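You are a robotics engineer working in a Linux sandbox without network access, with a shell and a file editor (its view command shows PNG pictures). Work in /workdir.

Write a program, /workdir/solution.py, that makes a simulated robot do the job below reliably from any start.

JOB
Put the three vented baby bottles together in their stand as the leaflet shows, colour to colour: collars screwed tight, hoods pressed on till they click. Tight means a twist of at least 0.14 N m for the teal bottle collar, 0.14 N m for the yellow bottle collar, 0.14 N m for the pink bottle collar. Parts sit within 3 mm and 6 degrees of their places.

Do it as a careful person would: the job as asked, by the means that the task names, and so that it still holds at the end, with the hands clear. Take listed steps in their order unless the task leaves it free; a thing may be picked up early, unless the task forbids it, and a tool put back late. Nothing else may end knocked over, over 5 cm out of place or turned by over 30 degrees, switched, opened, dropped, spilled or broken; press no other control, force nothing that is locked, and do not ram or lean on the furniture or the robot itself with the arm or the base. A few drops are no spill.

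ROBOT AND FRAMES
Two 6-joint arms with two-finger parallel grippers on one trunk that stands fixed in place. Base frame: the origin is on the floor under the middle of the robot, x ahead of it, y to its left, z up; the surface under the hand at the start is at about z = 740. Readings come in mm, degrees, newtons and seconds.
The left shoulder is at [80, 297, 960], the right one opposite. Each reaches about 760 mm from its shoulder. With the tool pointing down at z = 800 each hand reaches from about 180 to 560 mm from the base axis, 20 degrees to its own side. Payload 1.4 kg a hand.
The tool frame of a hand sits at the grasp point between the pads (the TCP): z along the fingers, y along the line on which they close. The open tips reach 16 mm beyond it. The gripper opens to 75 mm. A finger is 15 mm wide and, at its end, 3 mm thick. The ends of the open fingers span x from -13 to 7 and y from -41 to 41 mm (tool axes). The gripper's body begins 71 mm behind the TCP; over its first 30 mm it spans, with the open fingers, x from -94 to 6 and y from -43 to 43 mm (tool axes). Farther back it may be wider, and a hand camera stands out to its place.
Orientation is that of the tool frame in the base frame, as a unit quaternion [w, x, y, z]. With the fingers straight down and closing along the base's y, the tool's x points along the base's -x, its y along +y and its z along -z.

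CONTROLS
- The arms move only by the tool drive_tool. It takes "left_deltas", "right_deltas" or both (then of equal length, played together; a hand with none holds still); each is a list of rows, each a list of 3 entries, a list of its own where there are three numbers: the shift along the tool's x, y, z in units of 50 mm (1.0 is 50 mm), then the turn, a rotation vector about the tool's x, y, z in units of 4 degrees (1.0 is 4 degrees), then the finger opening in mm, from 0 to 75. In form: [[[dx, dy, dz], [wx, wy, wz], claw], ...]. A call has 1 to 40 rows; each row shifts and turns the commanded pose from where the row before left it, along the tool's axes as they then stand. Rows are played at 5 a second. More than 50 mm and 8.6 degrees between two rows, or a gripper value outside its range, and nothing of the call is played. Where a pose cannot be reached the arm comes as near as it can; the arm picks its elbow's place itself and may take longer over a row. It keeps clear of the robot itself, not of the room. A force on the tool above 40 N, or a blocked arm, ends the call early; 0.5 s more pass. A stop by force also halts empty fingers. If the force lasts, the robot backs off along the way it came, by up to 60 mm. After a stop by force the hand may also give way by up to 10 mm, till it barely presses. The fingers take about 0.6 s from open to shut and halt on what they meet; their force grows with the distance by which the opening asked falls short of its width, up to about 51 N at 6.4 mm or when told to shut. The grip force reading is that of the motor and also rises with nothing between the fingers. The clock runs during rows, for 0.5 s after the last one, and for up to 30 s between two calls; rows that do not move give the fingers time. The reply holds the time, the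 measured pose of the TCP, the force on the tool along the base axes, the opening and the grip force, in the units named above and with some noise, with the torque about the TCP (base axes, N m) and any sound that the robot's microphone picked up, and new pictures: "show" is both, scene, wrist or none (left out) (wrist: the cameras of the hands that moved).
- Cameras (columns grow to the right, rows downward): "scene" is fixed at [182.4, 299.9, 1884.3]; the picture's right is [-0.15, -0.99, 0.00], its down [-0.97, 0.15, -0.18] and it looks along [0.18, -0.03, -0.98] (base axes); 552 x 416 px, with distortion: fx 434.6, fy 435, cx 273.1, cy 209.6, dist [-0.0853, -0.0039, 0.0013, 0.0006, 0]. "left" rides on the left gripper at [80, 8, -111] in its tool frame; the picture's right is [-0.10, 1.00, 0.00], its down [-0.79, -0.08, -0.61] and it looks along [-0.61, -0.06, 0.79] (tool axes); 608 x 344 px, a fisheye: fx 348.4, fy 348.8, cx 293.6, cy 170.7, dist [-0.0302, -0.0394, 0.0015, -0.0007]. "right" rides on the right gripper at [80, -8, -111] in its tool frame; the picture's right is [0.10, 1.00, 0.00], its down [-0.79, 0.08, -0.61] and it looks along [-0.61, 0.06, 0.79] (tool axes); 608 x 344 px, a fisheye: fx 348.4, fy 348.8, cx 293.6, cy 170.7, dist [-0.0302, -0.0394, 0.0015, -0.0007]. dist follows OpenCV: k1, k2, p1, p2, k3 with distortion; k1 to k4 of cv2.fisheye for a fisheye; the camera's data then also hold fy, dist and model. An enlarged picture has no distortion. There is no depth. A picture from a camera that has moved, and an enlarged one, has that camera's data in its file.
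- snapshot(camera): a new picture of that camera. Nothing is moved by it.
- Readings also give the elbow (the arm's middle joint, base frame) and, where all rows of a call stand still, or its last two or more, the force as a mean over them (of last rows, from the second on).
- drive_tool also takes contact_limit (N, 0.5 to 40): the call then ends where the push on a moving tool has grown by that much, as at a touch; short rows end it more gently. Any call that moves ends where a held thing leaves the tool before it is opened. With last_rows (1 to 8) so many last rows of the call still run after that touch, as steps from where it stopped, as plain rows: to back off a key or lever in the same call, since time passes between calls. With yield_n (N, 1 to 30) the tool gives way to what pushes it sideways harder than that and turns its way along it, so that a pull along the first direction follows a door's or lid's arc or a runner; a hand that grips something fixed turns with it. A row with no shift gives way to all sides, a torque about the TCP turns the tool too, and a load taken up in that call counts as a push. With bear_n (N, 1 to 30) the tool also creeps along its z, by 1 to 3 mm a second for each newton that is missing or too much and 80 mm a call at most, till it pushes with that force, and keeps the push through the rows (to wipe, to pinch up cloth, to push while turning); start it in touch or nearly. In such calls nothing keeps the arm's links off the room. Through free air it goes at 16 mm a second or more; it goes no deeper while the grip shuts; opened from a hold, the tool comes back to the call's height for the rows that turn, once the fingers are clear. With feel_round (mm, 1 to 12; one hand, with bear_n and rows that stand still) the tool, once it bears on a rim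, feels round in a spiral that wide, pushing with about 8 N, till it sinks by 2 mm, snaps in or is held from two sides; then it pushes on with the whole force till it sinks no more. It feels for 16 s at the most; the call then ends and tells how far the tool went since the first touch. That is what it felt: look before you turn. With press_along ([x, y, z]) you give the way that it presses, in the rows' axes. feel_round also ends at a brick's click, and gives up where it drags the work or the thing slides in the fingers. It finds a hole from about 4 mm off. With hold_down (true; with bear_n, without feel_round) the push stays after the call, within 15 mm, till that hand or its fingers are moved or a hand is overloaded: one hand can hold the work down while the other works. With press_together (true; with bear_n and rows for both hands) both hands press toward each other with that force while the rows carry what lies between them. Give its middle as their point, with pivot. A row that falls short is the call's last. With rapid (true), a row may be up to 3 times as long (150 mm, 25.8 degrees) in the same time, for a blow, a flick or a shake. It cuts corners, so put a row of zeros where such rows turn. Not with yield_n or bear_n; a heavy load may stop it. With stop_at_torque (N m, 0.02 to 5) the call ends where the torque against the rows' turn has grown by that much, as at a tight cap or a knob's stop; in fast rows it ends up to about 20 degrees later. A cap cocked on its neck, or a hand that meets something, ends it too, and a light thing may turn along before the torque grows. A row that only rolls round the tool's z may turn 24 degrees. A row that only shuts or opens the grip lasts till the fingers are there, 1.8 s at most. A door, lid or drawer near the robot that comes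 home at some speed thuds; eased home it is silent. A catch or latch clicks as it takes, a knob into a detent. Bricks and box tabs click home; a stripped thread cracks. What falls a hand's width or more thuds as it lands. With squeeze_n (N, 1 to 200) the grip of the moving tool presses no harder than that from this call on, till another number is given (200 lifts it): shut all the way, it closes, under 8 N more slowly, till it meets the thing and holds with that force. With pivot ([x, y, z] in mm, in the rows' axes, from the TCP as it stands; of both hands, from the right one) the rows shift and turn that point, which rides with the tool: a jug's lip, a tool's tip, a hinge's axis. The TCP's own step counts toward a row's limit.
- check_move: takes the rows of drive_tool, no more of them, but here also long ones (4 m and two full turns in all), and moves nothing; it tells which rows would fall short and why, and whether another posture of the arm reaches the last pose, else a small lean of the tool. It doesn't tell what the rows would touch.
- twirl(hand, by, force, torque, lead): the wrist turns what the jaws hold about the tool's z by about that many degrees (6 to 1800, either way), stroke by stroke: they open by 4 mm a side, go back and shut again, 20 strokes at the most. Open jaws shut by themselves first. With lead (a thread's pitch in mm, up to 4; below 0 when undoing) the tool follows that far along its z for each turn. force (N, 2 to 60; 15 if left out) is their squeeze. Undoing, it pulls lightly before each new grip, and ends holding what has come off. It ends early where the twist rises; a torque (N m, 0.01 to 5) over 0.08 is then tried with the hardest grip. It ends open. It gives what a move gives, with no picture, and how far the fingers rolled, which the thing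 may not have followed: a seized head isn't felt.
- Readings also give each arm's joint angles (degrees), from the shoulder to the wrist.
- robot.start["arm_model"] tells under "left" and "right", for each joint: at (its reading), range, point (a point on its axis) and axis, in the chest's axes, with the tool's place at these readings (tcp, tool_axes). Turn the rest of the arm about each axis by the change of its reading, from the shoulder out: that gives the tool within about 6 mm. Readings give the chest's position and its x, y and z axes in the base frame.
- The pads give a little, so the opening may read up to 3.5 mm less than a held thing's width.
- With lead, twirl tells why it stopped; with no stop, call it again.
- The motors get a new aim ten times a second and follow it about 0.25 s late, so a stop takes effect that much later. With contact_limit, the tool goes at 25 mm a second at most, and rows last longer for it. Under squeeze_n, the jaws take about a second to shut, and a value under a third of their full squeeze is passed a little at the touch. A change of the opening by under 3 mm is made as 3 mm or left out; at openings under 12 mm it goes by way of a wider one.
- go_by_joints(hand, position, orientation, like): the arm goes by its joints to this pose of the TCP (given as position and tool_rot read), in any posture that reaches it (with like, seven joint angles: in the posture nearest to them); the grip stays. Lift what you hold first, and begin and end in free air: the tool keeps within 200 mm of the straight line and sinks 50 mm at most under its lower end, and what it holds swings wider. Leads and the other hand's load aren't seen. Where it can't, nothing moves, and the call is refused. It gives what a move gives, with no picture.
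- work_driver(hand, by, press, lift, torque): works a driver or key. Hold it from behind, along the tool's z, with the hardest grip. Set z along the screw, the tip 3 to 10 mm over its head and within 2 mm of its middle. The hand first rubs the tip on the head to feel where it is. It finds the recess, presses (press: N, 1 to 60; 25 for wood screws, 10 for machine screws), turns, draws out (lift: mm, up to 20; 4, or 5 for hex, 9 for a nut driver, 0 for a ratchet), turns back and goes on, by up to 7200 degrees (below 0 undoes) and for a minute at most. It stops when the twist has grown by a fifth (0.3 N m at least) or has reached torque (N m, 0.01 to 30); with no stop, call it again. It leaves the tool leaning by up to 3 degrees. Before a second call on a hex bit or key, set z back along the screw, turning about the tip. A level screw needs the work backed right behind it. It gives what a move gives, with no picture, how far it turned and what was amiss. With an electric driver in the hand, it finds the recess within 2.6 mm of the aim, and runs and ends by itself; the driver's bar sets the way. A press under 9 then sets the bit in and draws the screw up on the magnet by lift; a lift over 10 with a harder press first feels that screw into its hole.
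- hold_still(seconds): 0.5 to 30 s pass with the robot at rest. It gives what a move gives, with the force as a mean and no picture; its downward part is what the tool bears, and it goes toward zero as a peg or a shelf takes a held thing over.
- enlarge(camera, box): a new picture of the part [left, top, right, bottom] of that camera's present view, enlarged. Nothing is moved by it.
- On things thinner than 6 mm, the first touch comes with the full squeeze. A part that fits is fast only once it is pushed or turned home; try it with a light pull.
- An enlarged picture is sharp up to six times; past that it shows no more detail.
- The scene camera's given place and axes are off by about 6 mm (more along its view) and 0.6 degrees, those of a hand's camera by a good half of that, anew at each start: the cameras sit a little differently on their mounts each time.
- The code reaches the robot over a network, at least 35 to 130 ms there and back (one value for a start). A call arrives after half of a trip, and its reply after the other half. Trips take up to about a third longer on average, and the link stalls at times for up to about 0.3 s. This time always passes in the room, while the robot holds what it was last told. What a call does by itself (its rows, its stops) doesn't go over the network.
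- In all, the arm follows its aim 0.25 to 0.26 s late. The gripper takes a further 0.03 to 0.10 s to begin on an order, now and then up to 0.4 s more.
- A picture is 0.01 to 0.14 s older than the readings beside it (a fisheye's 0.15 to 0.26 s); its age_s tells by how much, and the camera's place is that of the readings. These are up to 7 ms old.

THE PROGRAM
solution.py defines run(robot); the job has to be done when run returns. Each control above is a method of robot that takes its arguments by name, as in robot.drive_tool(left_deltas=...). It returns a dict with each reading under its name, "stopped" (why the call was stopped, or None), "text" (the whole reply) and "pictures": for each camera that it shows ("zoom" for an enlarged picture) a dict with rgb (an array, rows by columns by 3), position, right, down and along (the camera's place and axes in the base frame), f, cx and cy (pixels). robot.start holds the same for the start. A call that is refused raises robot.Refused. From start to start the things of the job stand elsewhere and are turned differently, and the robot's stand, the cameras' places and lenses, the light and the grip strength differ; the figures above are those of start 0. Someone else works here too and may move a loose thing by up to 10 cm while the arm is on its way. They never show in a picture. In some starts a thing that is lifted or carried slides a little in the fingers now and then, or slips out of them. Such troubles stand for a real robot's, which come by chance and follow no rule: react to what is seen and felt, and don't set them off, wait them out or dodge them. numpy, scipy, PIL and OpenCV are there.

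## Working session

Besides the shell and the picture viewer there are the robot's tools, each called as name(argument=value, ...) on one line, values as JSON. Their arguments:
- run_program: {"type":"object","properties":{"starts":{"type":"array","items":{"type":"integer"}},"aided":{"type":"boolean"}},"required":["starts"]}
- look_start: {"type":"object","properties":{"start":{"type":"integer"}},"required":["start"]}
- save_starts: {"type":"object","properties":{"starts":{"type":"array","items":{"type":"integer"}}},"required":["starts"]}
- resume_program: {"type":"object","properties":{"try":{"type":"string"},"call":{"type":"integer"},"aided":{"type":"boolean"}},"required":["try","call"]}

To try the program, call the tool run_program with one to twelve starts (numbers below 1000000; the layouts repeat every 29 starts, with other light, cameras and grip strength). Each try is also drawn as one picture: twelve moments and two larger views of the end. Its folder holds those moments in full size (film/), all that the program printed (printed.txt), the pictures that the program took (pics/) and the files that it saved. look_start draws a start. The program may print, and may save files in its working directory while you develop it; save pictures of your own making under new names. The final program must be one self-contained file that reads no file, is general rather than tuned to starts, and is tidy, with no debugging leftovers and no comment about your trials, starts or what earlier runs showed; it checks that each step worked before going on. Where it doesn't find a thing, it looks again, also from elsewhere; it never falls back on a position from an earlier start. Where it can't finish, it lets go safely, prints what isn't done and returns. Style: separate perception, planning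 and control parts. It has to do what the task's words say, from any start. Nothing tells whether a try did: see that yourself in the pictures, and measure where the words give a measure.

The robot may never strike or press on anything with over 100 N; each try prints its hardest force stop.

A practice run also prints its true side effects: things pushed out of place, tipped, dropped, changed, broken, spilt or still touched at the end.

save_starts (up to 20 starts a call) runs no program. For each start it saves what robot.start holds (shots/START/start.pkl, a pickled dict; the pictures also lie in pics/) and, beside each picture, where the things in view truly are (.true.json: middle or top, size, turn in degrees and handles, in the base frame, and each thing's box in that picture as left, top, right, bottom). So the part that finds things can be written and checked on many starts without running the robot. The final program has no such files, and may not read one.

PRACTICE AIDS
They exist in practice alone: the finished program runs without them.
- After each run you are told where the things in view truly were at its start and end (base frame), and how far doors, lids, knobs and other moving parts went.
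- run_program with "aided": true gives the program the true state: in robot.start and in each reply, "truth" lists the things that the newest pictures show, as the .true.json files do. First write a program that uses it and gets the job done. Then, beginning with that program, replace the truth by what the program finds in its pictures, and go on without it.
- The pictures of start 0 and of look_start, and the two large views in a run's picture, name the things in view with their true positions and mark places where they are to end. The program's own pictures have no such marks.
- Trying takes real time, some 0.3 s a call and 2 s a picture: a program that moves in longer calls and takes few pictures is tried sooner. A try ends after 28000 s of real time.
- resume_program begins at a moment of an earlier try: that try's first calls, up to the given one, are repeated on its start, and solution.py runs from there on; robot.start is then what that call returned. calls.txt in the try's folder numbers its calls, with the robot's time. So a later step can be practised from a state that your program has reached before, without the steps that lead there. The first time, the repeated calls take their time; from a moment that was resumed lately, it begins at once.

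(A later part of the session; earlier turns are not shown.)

```bash
cd /workdir && wc -l src/*.py && cat src/h_job.py
```

```text
   189 src/a_geometry.py
   364 src/b_vision.py
   289 src/c_finding.py
   162 src/d_atlas.py
   241 src/e_eyes.py
   310 src/f_planning.py
   181 src/g_control.py
   448 src/h_job.py
  2184 total


# ======================================================================================
# Control, part 2: the skills. Each checks its outcome and raises Setback if it failed.
# ======================================================================================

class Hands:
    RUN_DOWN = 570 * DEG
    SCREW_PUSH = 11.0
    TIGHT = 0.55
    SCREWED_SEAT = 104.0

    def __init__(self, rig, eyes, planner):
        self.rig, self.arms, self.eyes, self.planner = rig, rig.arms, eyes, planner
        self.last_handled, self.tries_with_grip = None, 0

    def other(self, arm):
        return self.arms["left" if arm.side == "right" else "right"]

    def nearest(self, part):
        return self.arms["left" if part.foot[1] > 0 else "right"]

    def go(self, arm, goal, more=()):
        arm.travel(self.planner.route(arm, goal, more), free=True)

    def park(self, arm):
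        goal = (WAITING if arm.held else PARKED)[arm.side]
        if np.abs(arm.q - goal).max() > 5 * DEG:
            self.go(arm, goal)

    def use(self, side):
        self.park(self.other(self.arms[side]))
        return self.arms[side]

    def inspect(self, arm, landmark, near):
        """Makes sure from well above that a loose part or a well is still where it was."""
        self.last_handled = arm, landmark
        for q in self.planner.vantages(arm, landmark, near)[:2]:
            self.go(arm, q)
            self.eyes.look(arm)
            if landmark in self.eyes.confirmed or landmark not in self.eyes.merits:
                break
        if landmark not in self.eyes.confirmed:
            for body in self.eyes.known("well") if landmark.kind == "well" else [landmark]:
                self.eyes.forget(body)
            raise Setback(f"the {landmark} is not where it was")

    def reach_for(self, arm, part, held, axes):
        """Brings the open fingers round a part; returns the part as measured on the way."""
        tcp, axes = carrying(held, part, axes)
        arm.grip(opening_for(part))
        self.go(arm, arm.model.joints(tcp - APPROACH * axes[:, 2], axes))
        seen = self.eyes.locate(self.eyes.look(arm), part, 0 if stands(part) else 4 * DEG)
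        if seen is None:
            self.eyes.forget(part)
            raise Setback(f"the {part} is not to be seen in front of the hand")
        tcp, axes = carrying(held, seen, axes)
        arm.glide(tcp + 1.5 * UP, axes)
        arm.settle(PINCH, tcp + axes @ PINCH, 1.8, 1.5)
        return seen

    def close_on(self, arm, part):
        how = HANDLING[part.kind]
        arm.grip(how.width + 7)
        arm.grip(0, how.squeeze)
        if not self.grips(arm, part):
            raise Setback(f"the fingers missed the {part} and stopped {arm.gap:.0f} mm apart")

    def grips(self, arm, part):
        return arm.claw == 0 and HANDLING[part.kind].least < arm.gap < HANDLING[part.kind].width + 5

    def leave(self, arm, part):
        """Opens the fingers and draws them back along themselves."""
        arm.grip(opening_for(part))
        arm.held = None
        tcp, axes = arm.pose()
        arm.glide(tcp - APPROACH * axes[:, 2] + 2 * UP, axes)

    def pick(self, move, well=None):
        """Picks up a loose part, or the top one out of a well."""
        arm, part = self.use(move.side), move.part
        _, axes = self.planner.stance(arm.side, move.held, part)
        self.inspect(arm, well or part, arm.model.joints(*carrying(move.held, part, axes)))
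        part = well.contents()[-1] if well else part
        if part.colour != move.held.colour:
            raise Setback(f"the {move.held} has turned out to be {part.colour}")
        cost, axes = self.planner.stance(arm.side, move.held, part)
        if cost > min(move.cost + Planner.DIRECT, Planner.HOPELESS):
            raise Setback(f"the {part} needs another grip")
        seen = self.reach_for(arm, part, move.held, axes)
        self.close_on(arm, part)
        tcp, axes = arm.pose()
        arm.held = arm.taken = centred(seen.within(tcp, axes))
        self.tries_with_grip = 0
        if well:
            well.stack.pop()
        self.eyes.forget(part)
        arm.glide(tcp + way_out(part, axes), axes)
        return arm

    def put_down(self, arm, spot):
        """Stands the held part on the table."""
        _, axes = self.planner.stance(arm.side, arm.held, spot)
        for height in (70, 14):
            tcp, axes = carrying(arm.held, spot.moved(spot.foot + height * UP), axes)
            if height == 70:
                self.go(arm, arm.model.joints(tcp, axes))
            else:
                arm.glide(tcp, axes)
            self.eyes.refit_held(self.eyes.look(arm), arm)
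        arm.glide(*carrying(arm.held, spot.moved(spot.foot - 2.5 * UP), axes), pace=5)
        part = spot.moved(np.r_[arm.where(arm.held.foot)[:2], spot.foot[2]])
        self.last_handled = arm, part
        self.leave(arm, part)
        self.eyes.note(part, 3, (2, 2, 0.3))

    def sight_seat(self, arm, well):
        """Measures the held part and, if the picture has room for it, its seat; returns the seat."""
        view = self.eyes.look(arm)
        if not (self.grips(arm, arm.held) and self.eyes.refit_held(view, arm)):
            raise Setback(f"the {arm.held} is not to be seen in the fingers")
        if well not in self.eyes.merits:
            raise Setback(f"the {well} is not where it was")
        return self.eyes.seat(view, well, arm.held)

    def insert(self, arm, well):
        """Sets the held part into a well, or onto what the well holds."""
        self.tries_with_grip += 1
        how = HANDLING[arm.held.kind]
        seat = arm.held.moved(well.at(how.seat), UP)
        _, axes = self.planner.stance(arm.side, arm.held, seat)
        self.inspect(arm, well, arm.model.joints(*carrying(arm.held, seat, axes)))
        seat = seat.moved(well.at(how.seat))
        tcp, axes = carrying(arm.held, seat, self.planner.stance(arm.side, arm.held, seat)[1])
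        self.go(arm, arm.model.joints(tcp + way_out(seat, axes), axes))
        self.sight_seat(arm, well)
        self.rig.heard = ""
        for beyond in (0, 0, 1.3, -1.3):
            home = self.lower(arm, well, axes, beyond)
            if seat.kind == "hood":
                home = "snap" in self.rig.heard or home and self.press_home(arm)
            if home:
                break
        if seat.kind == "hood" and not home:
            raise Setback(f"the {seat} doesn't click")
        well.stack.append(seat.moved(how.seat * UP))
        self.last_handled = arm, seat
        self.leave(arm, seat)
        self.eyes.atlas.loosen(well, (1, 1, 0))
        if seat.kind != "hood":
            self.check_seated(arm, well)

    def lower(self, arm, well, axes, beyond):
        """Lines the held part up over its seat, or a little beyond, and lets it down; tells whether it is home."""
        how, aside = HANDLING[arm.held.kind], beyond * unit(axes[:, 0] * [-1, -1, 0])
        arm.glide(*carrying(arm.held, arm.held.moved(well.at(how.seat + how.narrow + 9), UP), axes), pace=8)
        for _ in range(2):
            mouth = self.sight_seat(arm, well).at(how.mouth) + aside
            if not arm.settle(arm.held.at(how.mouth), mouth + how.narrow * UP, 1.5 if how.narrow > 20 else 0.7):
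                break
        if how.narrow > 20:
            arm.sink(arm.held.foot, mouth[2] + how.narrow - 5)
            arm.glide(*carrying(arm.held, arm.held.moved(mouth - 3 * UP, UP), axes), pace=6)
        else:
            arm.sink(arm.held.at(how.mouth), mouth[2] - 4)
        seat = self.sight_seat(arm, well)
        return misfit(arm.held.carried(*arm.pose()), seat, squeezed=True) < 1

    def press_home(self, arm):
        """Pushes the held hood down harder and harder until it clicks."""
        q = arm.q
        arm.grip(0, 42)
        with contextlib.suppress(Setback):
            for force in (12, 18, 23, 27, 31, 34):
                arm.follow([q, q], push=[force - 3, force])
                if "snap" in self.rig.heard:
                    break
            arm.follow([arm.q] * 3, push=[0.6 * force, 0.25 * force, 0])
        return "snap" in self.rig.heard

    def views_of(self, arm, part):
        """Looks at a part from where the hand is and then, as long as more is asked for, from other sides."""
        yield self.eyes.look(arm)
        for q in self.planner.vantages(arm, part, arm.q):
            self.go(arm, q)
            yield self.eyes.look(arm)

    def check_seated(self, arm, well):
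        """Looks whether the top part in a well sits as it should; if in doubt, from other sides too."""
        part, sightings = well.contents()[-1], []
        for count, view in enumerate(self.views_of(arm, part)):
            sightings += filter(None, [self.eyes.audit(view, well)])
            if len(sightings) == 3 or count == 0 and sightings and sightings[0].misfit < 0.65:
                break
        sightings.sort(key=lambda sighting: sighting.misfit)
        if not sightings or np.median([sighting.misfit for sighting in sightings]) > 1:
            well.stack.pop()
            if sightings:
                self.eyes.note(sightings[len(sightings) // 2].part, 3, (2, 2, 2))
            raise Setback(f"the {part} doesn't sit right")

    def run_down(self, well):
        """Screws a collar down its bottle's neck in the stand, stroke by stroke."""
        collar = well.contents()[-1]
        side, held, axes, stroke = self.planner.screwing(collar)
        arm = self.use(side)
        self.inspect(arm, well, arm.model.joints(*carrying(held, collar, axes)))
        collar = self.reach_for(arm, well.contents()[-1], held, axes)
        top, bottom = collar.at(HANDLING["collar"].grip), well.at(self.SCREWED_SEAT + HANDLING["collar"].grip)
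        strokes = int(np.ceil(self.RUN_DOWN / stroke))
        for k in range(strokes):
            self.close_on(arm, collar)
            centre = np.r_[top[:2], max(top[2] - 5 * k / strokes, bottom[2])]
            arm.orbit(centre, UP, stroke, self.SCREW_PUSH, 5 / strokes, axes)
            arm.follow([arm.q] * 2)
            if k + 1 < strokes:
                arm.grip(opening_for(collar))
                centre[2] = max(centre[2] - 5 / strokes, bottom[2])
                arm.orbit(centre, UP, -stroke, start=rot_z(-stroke) @ axes)
                arm.settle(PINCH, centre, 2.0, 2.0)
        self.leave(arm, collar)
        if not any(self.eyes.collar_height(view, well) < self.SCREWED_SEAT + 2.5 for view in self.views_of(arm, collar)):
            raise Setback(f"the {collar} hasn't gone down its thread")
        self.eyes.unite(well.colour)

    def tighten(self, arm):
        """Has the other hand hold the bottle, and turns the collar until it stops hard."""
        helper = self.other(arm)
        place, axes, stroke, held, helper_axes = self.planner.meeting(arm, helper)
        self.go(arm, arm.model.joints(*carrying(arm.held, place, axes)))
        self.eyes.refit_held(self.eyes.look(arm), arm)
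        tcp, axes = arm.pose()
        bottle, hand = arm.held.carried(tcp, axes), tcp + hand_points(arm.side, WIDEST) @ axes.T
        goal, helper_axes = carrying(held, bottle, helper_axes)
        helper.grip(WIDEST)
        self.go(helper, helper.model.joints(goal - APPROACH * helper_axes[:, 2], helper_axes), [hand, bottle.points(2.5)])
        helper.glide(goal, helper_axes)
        helper.settle(PINCH, goal + helper_axes @ PINCH, 2.5, 2.5)
        try:
            helper.grip(59)
            helper.grip(0, 40)
            if not self.grips(helper, bottle):
                raise Setback(f"the second hand missed the {bottle}")
            arm.grip(0, 42)
            return self.turn_to_stop(arm, bottle.axis, stroke)
        finally:
            if self.grips(arm, bottle):
                self.leave(helper, bottle.moved(bottle.foot))
                self.go(helper, PARKED[helper.side], [hand, bottle.points(2.5)])
            elif self.grips(helper, bottle):
                arm.held = None
                helper.held = helper.taken = bottle.within(*helper.pose())

    def turn_to_stop(self, arm, axis, stroke):
        centre, start = arm.where(PINCH), arm.pose()[1]
        for _ in range(5):
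            for angle in np.arange(0, stroke, 5 * DEG):
                arm.orbit(centre, axis, 5 * DEG, start=turn(-angle * axis) @ start)
                if arm.moment @ axis > self.TIGHT:
                    arm.follow([arm.q] * 2)
                    return
            arm.grip(66)
            arm.orbit(centre, axis, -stroke, start=turn(-stroke * axis) @ start)
            arm.settle(PINCH, centre, 2.0, 2.0)
            self.close_on(arm, arm.held)
        raise Setback(f"the collar of the {arm.held} doesn't come tight")

    def recover(self):
        """After a setback: notes what has left the fingers, and takes the hands up and away from the things."""
        for arm in self.arms.values():
            if arm.held and not self.grips(arm, arm.held):
                self.last_handled = arm, resting(arm.held, arm.where(PINCH)[:2])
                arm.held = None
            with contextlib.suppress(Setback):
                if not arm.held:
                    arm.grip(max(arm.claw, arm.gap + 18))
                if arm.where(PINCH)[2] < 930:
                    path = arm.q + np.outer((3, 6, 9), Planner.RAISE)
                    arm.travel(np.clip(path, JOINT_LOW + DEG, JOINT_HIGH - DEG), pace=14)


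# ======================================================================================
# The job: the leaflet's steps in their order, each for all three bottles.
# ======================================================================================

class Job:
    STEPS = ("bottle", "vent", "teat", "collar", "hood")
    PATIENCE = 28

    def __init__(self, robot):
        atlas = Atlas()
        self.rig = Rig(robot, atlas.models)
        self.eyes = Eyes(robot, self.rig.arms, atlas)
        self.planner = Planner(self.eyes, self.rig.arms)
        self.hands = Hands(self.rig, self.eyes, self.planner)
        self.tight, self.unfound, self.searches = set(), 0, 0

    def done(self, step, colour):
        kinds = [part.kind for part in self.eyes.stacks[colour]]
        if step == "collar":
            return "capped" in kinds and colour in self.tight
        return step in kinds or step != "hood" and ("capped", colour) in self.eyes.inventory

    def undone(self):
        return [(step, colour) for step in self.STEPS for colour in COLOURS if not self.done(step, colour)]

    def carry_out(self):
        self.survey()
        rounds = collections.Counter()
        while self.undone() and max(rounds.values(), default=0) < self.PATIENCE:
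            step = self.undone()[0][0]
            rounds[step] += 1
            try:
                self.advance(step)
            except Setback as setback:
                print(f"Trying again: {setback}.")
                self.hands.recover()

    def survey(self):
        for arm in self.rig.arms.values():
            arm.travel(np.linspace(arm.q, PARKED[arm.side], 9))
        views = [self.eyes.look(survey=True)]
        self.eyes.slabs = sum(find_fixtures(views), [])
        for arm in self.rig.arms.values():
            for q in LOOKOUTS[arm.side]:
                arm.travel(np.linspace(arm.q, q, 9))
                views.append(self.eyes.look(arm, survey=True))
            arm.travel(np.linspace(arm.q, PARKED[arm.side], 9))
        self.eyes.slabs = sum(find_fixtures(views), [])

    def lookouts(self):
        """Cameras and postures for a search: round the part last handled or the stand, then all over the table."""
        spots = [self.hands.last_handled] if self.hands.last_handled else []
        if any(part.kind == "well" for part in self.eyes.missing()):
            spots += [(self.hands.nearest(well), well) for well in self.eyes.known("well")[:2]]
        for arm, part in spots:
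            for q in self.planner.vantages(arm, part, arm.q):
                yield arm, q
        yield None, None
        self.searches += 1
        aside = np.array([-8, 0, 0, 0, 0, 50]) * DEG * np.sin(2.0 * self.searches)
        for arm in self.rig.arms.values():
            for q in [WAITING[arm.side]] if arm.held else LOOKOUTS[arm.side] + aside:
                yield arm, q

    def search(self):
        for arm, q in self.lookouts():
            if not self.eyes.missing():
                return
            if arm:
                self.hands.go(self.hands.use(arm.side), q)
            else:
                for arm_in_the_way in self.rig.arms.values():
                    self.hands.park(arm_in_the_way)
            self.eyes.look(arm, toppled=True)

    def advance(self, step):
        """Does the next thing that this step of the leaflet needs."""
        if len(self.eyes.missing()) > self.unfound:
            self.search()
        self.unfound = len(self.eyes.missing())
        wells = [self.eyes.well(colour) for colour in COLOURS if not self.done(step, colour)]
        if None in wells:
            self.unfound = 0
            raise Setback("the stand is not to be seen")
        wells.sort(key=lambda well: -well.foot[0])
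        for arm in self.rig.arms.values():
            if arm.held:
                return self.deliver(arm, [well for well in wells if takes(well, arm.held)])
        for well in wells:
            if step == "collar" and top_of(well) == "collar":
                return self.hands.run_down(well)
            if step == "collar" and top_of(well) == "capped":
                bottle = well.contents()[-1]
                return self.hands.pick(self.planner.move(bottle, 2 * self.planner.grips(bottle)), well)
        self.fetch(step, wells)

    def candidates(self, kind, well, count):
        if kind == "bottle":
            self.name_bottles()
        return self.eyes.known(kind, well.colour)[:1] if kind not in ("vent", "teat") else self.eyes.known(kind)[:count]

    def name_bottles(self):
        """Gives the last bottle the colour that is left over, and looks again at those whose band wasn't seen."""
        bottles = self.eyes.known("bottle")
        named = {body.colour for body in bottles + self.eyes.stacked() if body.kind == "bottle"}
        nameless = [body for body in bottles if not body.colour]
        if len(nameless) == 1 and len(set(COLOURS) - named) == 1:
            nameless[0].colour, = set(COLOURS) - named
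        elif nameless and set(COLOURS) - named:
            arm = self.hands.use(self.hands.nearest(nameless[0]).side)
            self.hands.inspect(arm, nameless[0], arm.q)
            raise Setback("a bottle's colour wasn't known")

    def fetch(self, step, wells):
        errands, homes = [], {}
        for rank, well in enumerate(wells):
            kind = "capped" if step == "collar" and not well.stack else step
            seat = Body(kind, None if kind in ("vent", "teat") else well.colour, well.at(HANDLING[kind].seat))
            errands += [(part, seat, 3 * rank) for part in self.candidates(kind, well, len(wells))]
            homes[seat] = well
        if not errands:
            self.unfound = 0
            raise Setback(f"no {step} is to be seen")
        move, seat = self.planner.best_move(errands)
        if move.cost > Planner.HOPELESS:
            self.eyes.forget(move.part)
            raise Setback(f"there is no way to take the {move.part} where it seems to be")
        arm = self.hands.pick(move)
        if move.spot:
            self.hands.put_down(arm, move.spot)
        else:
            self.deliver(arm, [homes[seat]])

    def deliver(self, arm, wells):
        """Takes the part in a hand to one of these wells, or failing that stands it on the table."""
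        if arm.held.kind == "capped" and arm.held.colour not in self.tight:
            self.hands.tighten(arm)
            self.tight.add(arm.held.colour)
        for well in wells:
            seat = arm.held.moved(well.at(HANDLING[arm.held.kind].seat), UP)
            if self.hands.tries_with_grip < 2 and self.planner.stance(arm.side, arm.held, seat)[0] < Planner.AWKWARD:
                return self.hands.insert(arm, well)
        self.hands.put_down(arm, self.planner.stopover(arm))

    def stand_back(self):
        """Puts down whatever is still held and takes the hands away."""
        for arm in 2 * list(self.rig.arms.values()):
            try:
                if arm.held:
                    self.hands.put_down(self.hands.use(arm.side), self.planner.stopover(arm))
                self.hands.park(arm)
            except Setback:
                self.hands.recover()

    def report(self):
        undone = [f"{colour} {step}" for step, colour in self.undone()]
        print("Not done: " + ", ".join(undone) + "." if undone else "All three bottles are put together.")


def run(robot):
    job = Job(robot)
    for phase in (job.carry_out, job.stand_back):
        try:
            phase()
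        except (Setback, robot.Refused) as trouble:
            print(f"Stopping: {trouble}.")
    job.report()
```

```bash
cd /workdir && cat src/e_eyes.py
```

```text
# ======================================================================================
# Perception, part 4: taking pictures and keeping track of every part.
# ======================================================================================

INVENTORY = [(kind, colour) for kind in ("well", "collar", "hood") for colour in COLOURS] \
    + [(kind, None) for kind in ("bottle", "vent", "teat")] * 3

Handling = collections.namedtuple("Handling", "grip width least squeeze seat entry narrow mouth slack capture")
Handling.__doc__ = """How a part is held and where it goes.

grip, width: the height at which it is pinched and its width there; least: the narrowest gap that still holds it;
squeeze: the force on it (N); seat: the height of its foot in the stand;
entry: how far above that it is clear of what lies below; narrow: how far above that the close fit begins;
mouth: the height on the part of the rim that enters that fit; slack: how much too high it may seem and be home;
capture: from how far aside it slips home by itself when it is let go or pressed.
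"""
HANDLING = {"bottle": Handling(64.0, 52.0, 35, 25, 8.0, 24.0, 22.0, 0.0, 5.0, 0),
            "vent": Handling(86.2, 14.0, 4, 15, 44.0, 72.0, 4.0, 68.0, 1.8, 0),
            "teat": Handling(10.5, 30.4, 16, 8, 118.0, 13.0, 2.5, 0.0, 1.8, 1.3),
            "collar": Handling(9.5, 49.0, 35, 25, 109.0, 49.0, 8.0, 0.0, 3.0, 0),
            "capped": Handling(105.5, 49.0, 35, 35, 8.0, 24.0, 22.0, 0.0, 5.0, 0),
            "hood": Handling(13.0, 50.5, 35, 30, 120.0, 38.0, 3.0, 0.0, 2.0, 2.3)}
RESTS_ON = {"bottle": None, "vent": "bottle", "teat": "vent", "collar": "teat", "capped": None, "hood": "capped"}

Sighting = collections.namedtuple("Sighting", "misfit part")


def top_of(well):
    return well.stack[-1].kind if well.stack else None


def takes(well, part):
    """Whether a part is the one that goes into a well next."""
    return part.kind != "well" and part.colour in (None, well.colour) and RESTS_ON[part.kind] == top_of(well)


def misfit(part, seat, squeezed=False):
    """How badly a part sits on its seat; under 1 is good. In the fingers it may hover a little above it."""
    how = HANDLING[part.kind]
    above, aside = (part.at(how.mouth) - seat.at(how.mouth))[2], flat_distance(part.at(how.mouth), seat.foot)
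    slack = 4.2 if squeezed and aside < how.capture else how.slack
    return max(above / slack, aside / 3.5, angle_between(part.axis, UP) / ((4.5 if squeezed else 3.8) * DEG))


def pinched_at(held):
    """The height at which a part, given in the tool's frame, is between the fingertips."""
    return (PINCH - held.foot) @ held.axis


def at_likely_distance(seen, expected, height, eye):
    """A picture tells distance poorly, so a part that is roughly where it was expected is drawn that way along the ray."""
    ray, off = unit(seen.at(height) - eye), seen.at(height) - expected.at(height)
    weights, trust = np.array([0.8, 0.8, 2.0]) ** -2, 1.6 ** -2
    step = -(off * weights) @ ray / ((ray * weights) @ ray + trust)
    return seen.moved(seen.foot + step * ray) if (off + step * ray) ** 2 @ weights + trust * step ** 2 < 8 else seen


class Eyes:
    """Knows what is where: the loose parts and wells (in the atlas), what the wells hold, and the fixtures."""

    def __init__(self, robot, arms, atlas):
        self.robot, self.arms, self.atlas = robot, arms, atlas
        self.stacks = {colour: [] for colour in COLOURS}
        self.inventory = list(INVENTORY)
        self.slabs, self.merits, self.confirmed = [], {}, []

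    def known(self, kind, colour=None):
        """The loose parts or wells of a kind, the surest first."""
        bodies = [body for body in self.atlas.bodies if body.kind == kind and colour in (None, body.colour)]
        return sorted(bodies, key=lambda body: -self.merits[body])

    def well(self, colour):
        return next(iter(self.known("well", colour)), None)

    def held(self):
        return [arm.held.carried(*arm.pose()) for arm in self.arms.values() if arm.held]

    def stacked(self):
        return [part for well in self.known("well") for part in well.contents()]

    def things(self):
        return self.atlas.bodies + self.stacked() + self.slabs

    def note(self, body, merit=1.0, spread=(30, 30, 0.3)):
        if body.kind == "well":
            body.stack = self.stacks[body.colour]
        self.atlas.add(body, spread)
        self.merits[body] = merit

    def forget(self, body):
        if body in self.merits:
            self.atlas.remove(body)
            del self.merits[body]

    def patterns(self, entries):
        return [Body(kind, colour, np.zeros(3), stack=self.stacks[colour] if kind == "well" else ())
                for kind, colour in dict.fromkeys(entries)]

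    def missing(self):
        """Patterns of the parts that haven't been seen in one place at least twice."""
        present = [body for body in self.atlas.bodies if self.merits[body] > 1]
        present += [part for stack in self.stacks.values() for part in stack] + self.held()
        return self.patterns((kind, colour) for kind, colour in self.inventory if self.inventory.count((kind, colour))
                             > sum(body.kind == kind and colour in (None, body.colour) for body in present))

    def unite(self, colour):
        """From now on a bottle and what is screwed onto it count as one part."""
        for entry in (("bottle", None), ("vent", None), ("teat", None), ("collar", colour)):
            self.inventory.remove(entry)
        self.inventory.append(("capped", colour))
        self.stacks[colour][:] = [Body("capped", colour, self.stacks[colour][0].foot)]

    def scene_view(self):
        """The scene camera's picture of the table, put together from enlarged tiles."""
        whole = View(self.robot.start["pictures"]["scene"])
        corners = whole.project(list(itertools.product((150, 480, 820), (-550, 100, 750), (TABLE, TABLE + 120))))
        low, high = np.maximum(corners.min(0), 0), np.minimum(corners.max(0), whole.size)
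        cuts = [np.linspace(a, b, int((b - a) / 220) + 2) for a, b in zip(low, high)]
        boxes = [np.clip([left - 8, top - 8, right + 8, bottom + 8], 0, np.tile(whole.size, 2))
                 for left, right in zip(cuts[0], cuts[0][1:]) for top, bottom in zip(cuts[1], cuts[1][1:])]
        view = View(mosaic([self.robot.enlarge(camera="scene", box=box.astype(int).tolist())["pictures"]["zoom"]
                            for box in boxes]))
        return view, SceneCamera(view)

    def hand_view(self, arm, calibrate):
        picture = self.robot.snapshot(camera=arm.side)["pictures"][arm.side]
        if calibrate:
            self.atlas.learn_mount(arm.side, picture, arm.gap)
        return View(picture), HandCamera(arm.side, arm.q, arm.slack)

    def look(self, arm=None, survey=False, toppled=False):
        """Takes a picture with a hand's camera or the scene's and brings the knowledge up to date by it."""
        view, camera = self.hand_view(arm, survey) if arm else self.scene_view()
        view.eye, view.axes = camera.pose(self.atlas.state[Atlas.COLUMNS[camera.name]])
        if arm:
            hide_fingers(view, *arm.pose(), arm.gap)
        self.atlas.orient(view, camera, self.things() + self.held())
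        self.confirmed = self.review(view, camera, 10 if arm and not survey else 30)
        wanted = self.patterns(self.inventory) if survey else self.missing()
        if wanted:
            self.discover(view, camera, wanted, toppled)
        if toppled:
            self.search_seats(view)
        return view

    def review(self, view, camera, most):
        """Learns from the parts that are where they were, and forgets those where the bare table shows."""
        screens = self.things() + self.held()
        confirmed = self.atlas.learn(view, camera, screens, most)
        for body in self.atlas.landmarks(view):
            others = besides(screens, body)
            if body in confirmed and not miscoloured(view, body, others):
                self.merits[body] += 1
                if body.kind == "bottle":
                    body.colour = band_colour(view, body, others) or body.colour
            elif body in confirmed or (colour_share(view, body, others, view.palette().maps["table"]) or 0) > 0.7:
                self.forget(body)
        return [body for body in confirmed if body in self.merits]

    def discover(self, view, camera, wanted, toppled):
        """Searches a view for parts; a find takes the place of a like part that wasn't confirmed in that spot."""
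        doubtful = besides(self.atlas.landmarks(view), *self.confirmed)
        known = besides(self.atlas.bodies, *doubtful) + self.stacked() + self.held()
        found, new = find_parts(Plan([view]), wanted, known, self.slabs, toppled), []
        for body, merit in found.items():
            rivals = [other for other in doubtful if other in self.merits and material(other) == material(body)
                      and overlap_in(view, body, other)]
            if any(self.merits[rival] > 2.5 for rival in rivals) or any(
                    clash(body, other) for other in besides(self.atlas.bodies, *rivals)):
                continue
            if body.kind == "bottle":
                body.colour = band_colour(view, body, known + besides(found, body))
            for rival in rivals:
                self.forget(rival)
                if rival.kind == body.kind and body.colour in (None, rival.colour):
                    rival.foot, rival.axis, body = body.foot, body.axis, rival
            self.note(body, merit, (30, 30, 0.3 if stands(body) else 2))
            new.append(body)
        self.confirmed += self.atlas.learn(view, camera, self.things() + self.held(), among=new)

    def screens(self, part):
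        """All things but the one that stands for this part."""
        return [thing for thing in self.things() + self.held() if not (
            isinstance(thing, Body) and thing.kind == part.kind and np.allclose(thing.foot, part.foot, atol=9))]

    def locate(self, view, guess, sway=0.0, spread=(3, 3, 2)):
        """A close measurement of a part that is about where it is thought to be, or None if it doesn't show there."""
        others = self.screens(guess)
        near, far = (Fit(view, start, others, spread, sway) for start in (guess, confirm(view, guess, others)[1]))
        fit = far if far.quality > near.quality + 0.1 else near
        return fit.body if fit.quality > 0.5 and fit.count >= 25 else None

    def seat(self, view, well, part):
        """Where a part belongs in a well, going by the bottle under it where the view shows that."""
        base = well.contents()[0] if well.stack and part.kind not in ("bottle", "capped") else well
        seen = self.locate(view, base, spread=(1.5, 1.5, 1)) or base
        return part.moved(seen.at(HANDLING[part.kind].seat - (base.foot - well.foot)[2]), UP)

    def find_on_seat(self, view, seat):
        """The part that is on a seat, askew or not, or None."""
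        others = self.screens(seat)
        turns = [np.zeros(3)] + [tilt * DEG * heading(k * 45 * DEG) for tilt in (9, 18) for k in range(8)]
        shifts = np.array(list(itertools.product((-4, -2, 0, 2, 4), (-4, -2, 0, 2, 4), np.arange(-4, 13, 1.5))))
        fit = seek(view, seat, others, turns, shifts, (2, 2, 3), HANDLING[seat.kind].mouth)
        coloured = (colour_share(view, fit.body, others, view.palette().maps[material(seat)]) or 0) > 0.5
        return fit.body if fit.quality > (0.55 if coloured else 0.75) and fit.count >= 25 else None

    def audit(self, view, well):
        """The top part in a well as a view shows it and how badly it sits, or None if it doesn't show."""
        seat = self.seat(view, well, well.stack[-1])
        seen = self.find_on_seat(view, seat)
        return seen and Sighting(misfit(seen, seat), seen)

    def collar_height(self, view, well):
        """How high over the well's foot a view shows the collar's foot; infinite if it doesn't show."""
        bottle, *_, collar = well.contents()
        bottle, collar = self.locate(view, bottle), self.locate(view, collar.moved(collar.at(-3)), 2 * DEG)
        return well.stack[0].foot[2] + (collar.foot - bottle.foot)[2] if bottle and collar else np.inf

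    def search_seats(self, view):
        """Notes as loose any missing part that has dropped onto its seat."""
        for well, part in itertools.product(self.known("well"), self.missing()):
            if takes(well, part):
                seen = self.find_on_seat(view, self.seat(view, well, part))
                if seen and not any(body.kind == seen.kind and clash(body, seen) for body in self.atlas.bodies):
                    self.note(seen, 0.9, (2, 2, 2))

    def refit_held(self, view, arm):
        """Measures how the part sits in the fingers, allowing that it has slid or swung; tells whether it shows there."""
        tcp, axes = arm.pose()
        known, across = arm.held.carried(tcp, axes), axes[:, 1]
        pivot = pinched_at(arm.held)
        give = max(1 - arm.gap / HANDLING["teat"].width, 0) * (known.kind == "teat")
        shifts = np.arange(-6, 12.1)[:, None, None] * -UP + np.array([-2, 0, 2])[:, None] * np.cross(across, UP)
        fit = seek(view, known, self.things(), np.arange(-50, 51, 5)[:, None] * DEG * across, shifts.reshape(-1, 3),
                   (1, 1, 2), pivot, np.eye(3) - give * np.outer(across, across))
        if fit.quality > 0.5:
            arm.held = at_likely_distance(fit.body, arm.taken.carried(tcp, axes), pivot, view.eye).within(tcp, axes)
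        return fit.quality > 0.33
```

```bash
cd /workdir && cat src/d_atlas.py
```

```text
# ======================================================================================
# Perception, part 3: one filter for the errors of arms and cameras and the parts' places.
# ======================================================================================

def besides(things, *excluded):
    return [thing for thing in things if thing not in excluded]


def register(view, bodies, screens, doubt, prior):
    """Corrects the pose of a view by the bodies in it; doubt is the angle by which they may seem off."""
    def all_edges(spacing):
        found = [Edges.of(view, body, besides(screens, body), spacing) for body in bodies]
        return Edges.joined([edges.only(edges.outline) for edges in found])

    if doubt > 0.35 * DEG:
        edges = all_edges(5)
        if len(edges) < 10:
            return
        edges = edges.only(np.unique(np.linspace(0, len(edges) - 1, 250).astype(int)))
        best, sweep = (0, view.axes), np.arange(-20, 21) * 0.4 * DEG
        sweep = sweep[np.abs(sweep) <= 3 * doubt]
        for roll in sweep[np.abs(np.arange(len(sweep)) - len(sweep) // 2) % 4 == 0]:
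            turns = np.array(list(itertools.product(sweep, sweep, [roll])))
            choices = view.axes @ Rotation.from_rotvec(turns).as_matrix()
            merits = edges.evidence(view, view.project_own((edges.points - view.eye) @ choices))
            best = max(best, (merits.max(), choices[merits.argmax()]), key=lambda choice: choice[0])
        view.axes = best[1]
    total = np.zeros(6)
    for reach in (10, 8, 6, 4, 3, 2) if doubt > 0.7 * DEG else (4, 2):
        edges = all_edges(6)
        if len(edges) < 10:
            return
        step, _ = robust_step(view.leverage(edges), *edges.match(view, reach), reach / 3, 4 * prior, -total)
        view.shift(step)
        total += step


class Atlas:
    """A Kalman filter over the scene camera's error, both arms' errors and the foot of every known part."""

    COLUMNS = {"scene": np.arange(6), "left": np.arange(6, 33), "right": np.arange(33, 60)}
    JITTER = np.diag(np.r_[np.full(3, 0.3), np.full(3, 0.1 * DEG)] ** 2)
    DRIFT = np.r_[np.array([0.03, 0.03, 0.03, 0.05, 0.05, 0.05]) * DEG, np.zeros(21)]

    def __init__(self):
        self.models = {side: ArmModel(side) for side in SIDES}
        self.state = np.r_[np.zeros(6), ArmModel.EXPECTED, ArmModel.EXPECTED]
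        self.covariance = np.diag(np.r_[7, 7, 9, np.full(3, 0.6 * DEG), ArmModel.SPREAD, ArmModel.SPREAD] ** 2)
        self.bodies = []

    def columns(self, body):
        return 60 + 3 * self.bodies.index(body) + np.arange(3)

    def add(self, body, spread=(30, 30, 0.3)):
        self.bodies.append(body)
        self.state = np.r_[self.state, body.foot]
        self.covariance = np.pad(self.covariance, (0, 3))
        self.loosen(body, spread)

    def remove(self, body):
        columns = self.columns(body)
        self.state = np.delete(self.state, columns)
        self.covariance = np.delete(np.delete(self.covariance, columns, 0), columns, 1)
        self.bodies.remove(body)

    def loosen(self, body, spread):
        columns = self.columns(body)
        self.covariance[columns, columns] += np.square(spread)

    def adopt(self, state, covariance):
        self.state, self.covariance = state, (covariance + covariance.T) / 2
        for side, model in self.models.items():
            model.errors = state[self.COLUMNS[side]]
        for body, foot in zip(self.bodies, state[60:].reshape(-1, 3)):
            body.foot = foot.copy()

    def learn_mount(self, side, picture, gap):
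        """Takes the hand camera's place on its gripper from the outline of the open fingers."""
        model, view, columns = self.models[side], View(picture), self.COLUMNS[side][ArmModel.MOUNT]
        view.eye, view.axes = model.mount()
        information = fit_mount(view, gap)
        seen = np.r_[view.eye - model.nominal_mount[0], turn_of(view.axes @ model.nominal_mount[1].T)]
        noise = 4 * np.linalg.inv(information + 1e-4 * np.eye(6)) + self.JITTER
        gain = self.covariance[:, columns] @ np.linalg.inv(self.covariance[np.ix_(columns, columns)] + noise)
        self.adopt(self.state + gain @ (seen - self.state[columns]), self.covariance - gain @ self.covariance[columns])

    def sight_lines(self, camera, bodies, state):
        """The bodies' middles in a camera's axes, and how they follow the state and the camera's pose."""
        columns = self.COLUMNS[camera.name]
        eye, axes = camera.pose(state[columns])
        nudged = [camera.pose(state[columns] + 1e-5 * e) for e in np.eye(len(columns))]
        by_errors = np.array([np.r_[e - eye, turn_of(a @ axes.T)] for e, a in nudged]).T / 1e-5
        rays = np.array([state[self.columns(body)] + body.middle() - body.foot - eye for body in bodies])
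        by_pose = np.vstack([axes.T @ np.hstack([-np.eye(3), np.cross(np.eye(3), ray)]) for ray in rays])
        by_state = np.zeros((len(by_pose), len(state)))
        by_state[:, columns] = by_pose @ by_errors
        for k, body in enumerate(bodies):
            by_state[3 * k:3 * k + 3, self.columns(body)] = axes.T
        return (rays @ axes).ravel(), by_state, by_pose, by_errors

    def landmarks(self, view):
        shown = [body for body in self.bodies if view.shows(view.project(body.middle()), -15)
                 and (body.middle() - view.eye) @ view.axes[:, 2] > 40]
        return sorted(shown, key=lambda body: np.linalg.norm(body.middle() - view.eye))

    def orient(self, view, camera, screens):
        """Finds the pose of a new view from the known parts in it."""
        columns, bodies = self.COLUMNS[camera.name], self.landmarks(view)[:12]
        if camera.name in SIDES:
            self.covariance[columns, columns] += self.DRIFT ** 2
        if bodies:
            rays, by_state, _, by_errors = self.sight_lines(camera, bodies, self.state)
            spreads = np.diag(by_state @ self.covariance @ by_state.T).reshape(-1, 3)[:, :2].mean(1)
            doubt = np.median(np.sqrt(spreads) / np.linalg.norm(rays.reshape(-1, 3), axis=1))
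            prior = by_errors @ self.covariance[np.ix_(columns, columns)] @ by_errors.T + 9 * self.JITTER
            register(view, bodies, screens, doubt, np.linalg.inv(prior))

    def learn(self, view, camera, screens, most=None, among=None):
        """Updates everything from an oriented view; returns the parts that it shows where they were thought."""
        fits = {body: Fit(view, body, besides(screens, body), reaches=(4, 2, 1.5))
                for body in self.landmarks(view)[:most] if among is None or body in among}
        bodies = [body for body, fit in fits.items() if fit.quality > 0.55 and fit.count >= 14]
        while bodies:
            seen = np.ravel([(fits[body].body.middle() - view.eye) @ view.axes for body in bodies])
            noise = block_diag(*(view.axes.T @ fits[body].scatter(view) @ view.axes for body in bodies))
            state = self.state
            for _ in range(2):
                rays, by_state, by_pose, _ = self.sight_lines(camera, bodies, state)
                surprise = seen - rays + by_state @ (state - self.state)
                weight = np.linalg.inv(by_state @ self.covariance @ by_state.T + by_pose @ self.JITTER @ by_pose.T + noise)
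                gain = self.covariance @ by_state.T @ weight
                state = self.state + gain @ surprise
            pulls = (weight @ surprise).reshape(-1, 3)
            oddness = [pull @ np.linalg.solve(weight[3 * k:3 * k + 3, 3 * k:3 * k + 3], pull)
                       for k, pull in enumerate(pulls)]
            if max(oddness) < 25:
                self.adopt(state, self.covariance - gain @ by_state @ self.covariance)
                break
            del bodies[int(np.argmax(oddness))]
        view.eye, view.axes = camera.pose(self.state[self.COLUMNS[camera.name]])
        return bodies


class SceneCamera:
    name = "scene"

    def __init__(self, view):
        self.eye, self.axes = view.eye, view.axes

    def pose(self, errors):
        return self.eye + errors[:3], turn(errors[3:]) @ self.axes


class HandCamera:
    def __init__(self, side, q, slack):
        self.name, self.q, self.slack, self.model = side, q, slack, ArmModel(side)

    def pose(self, errors):
        self.model.errors = errors
        return self.model.camera(self.q, self.slack)
```

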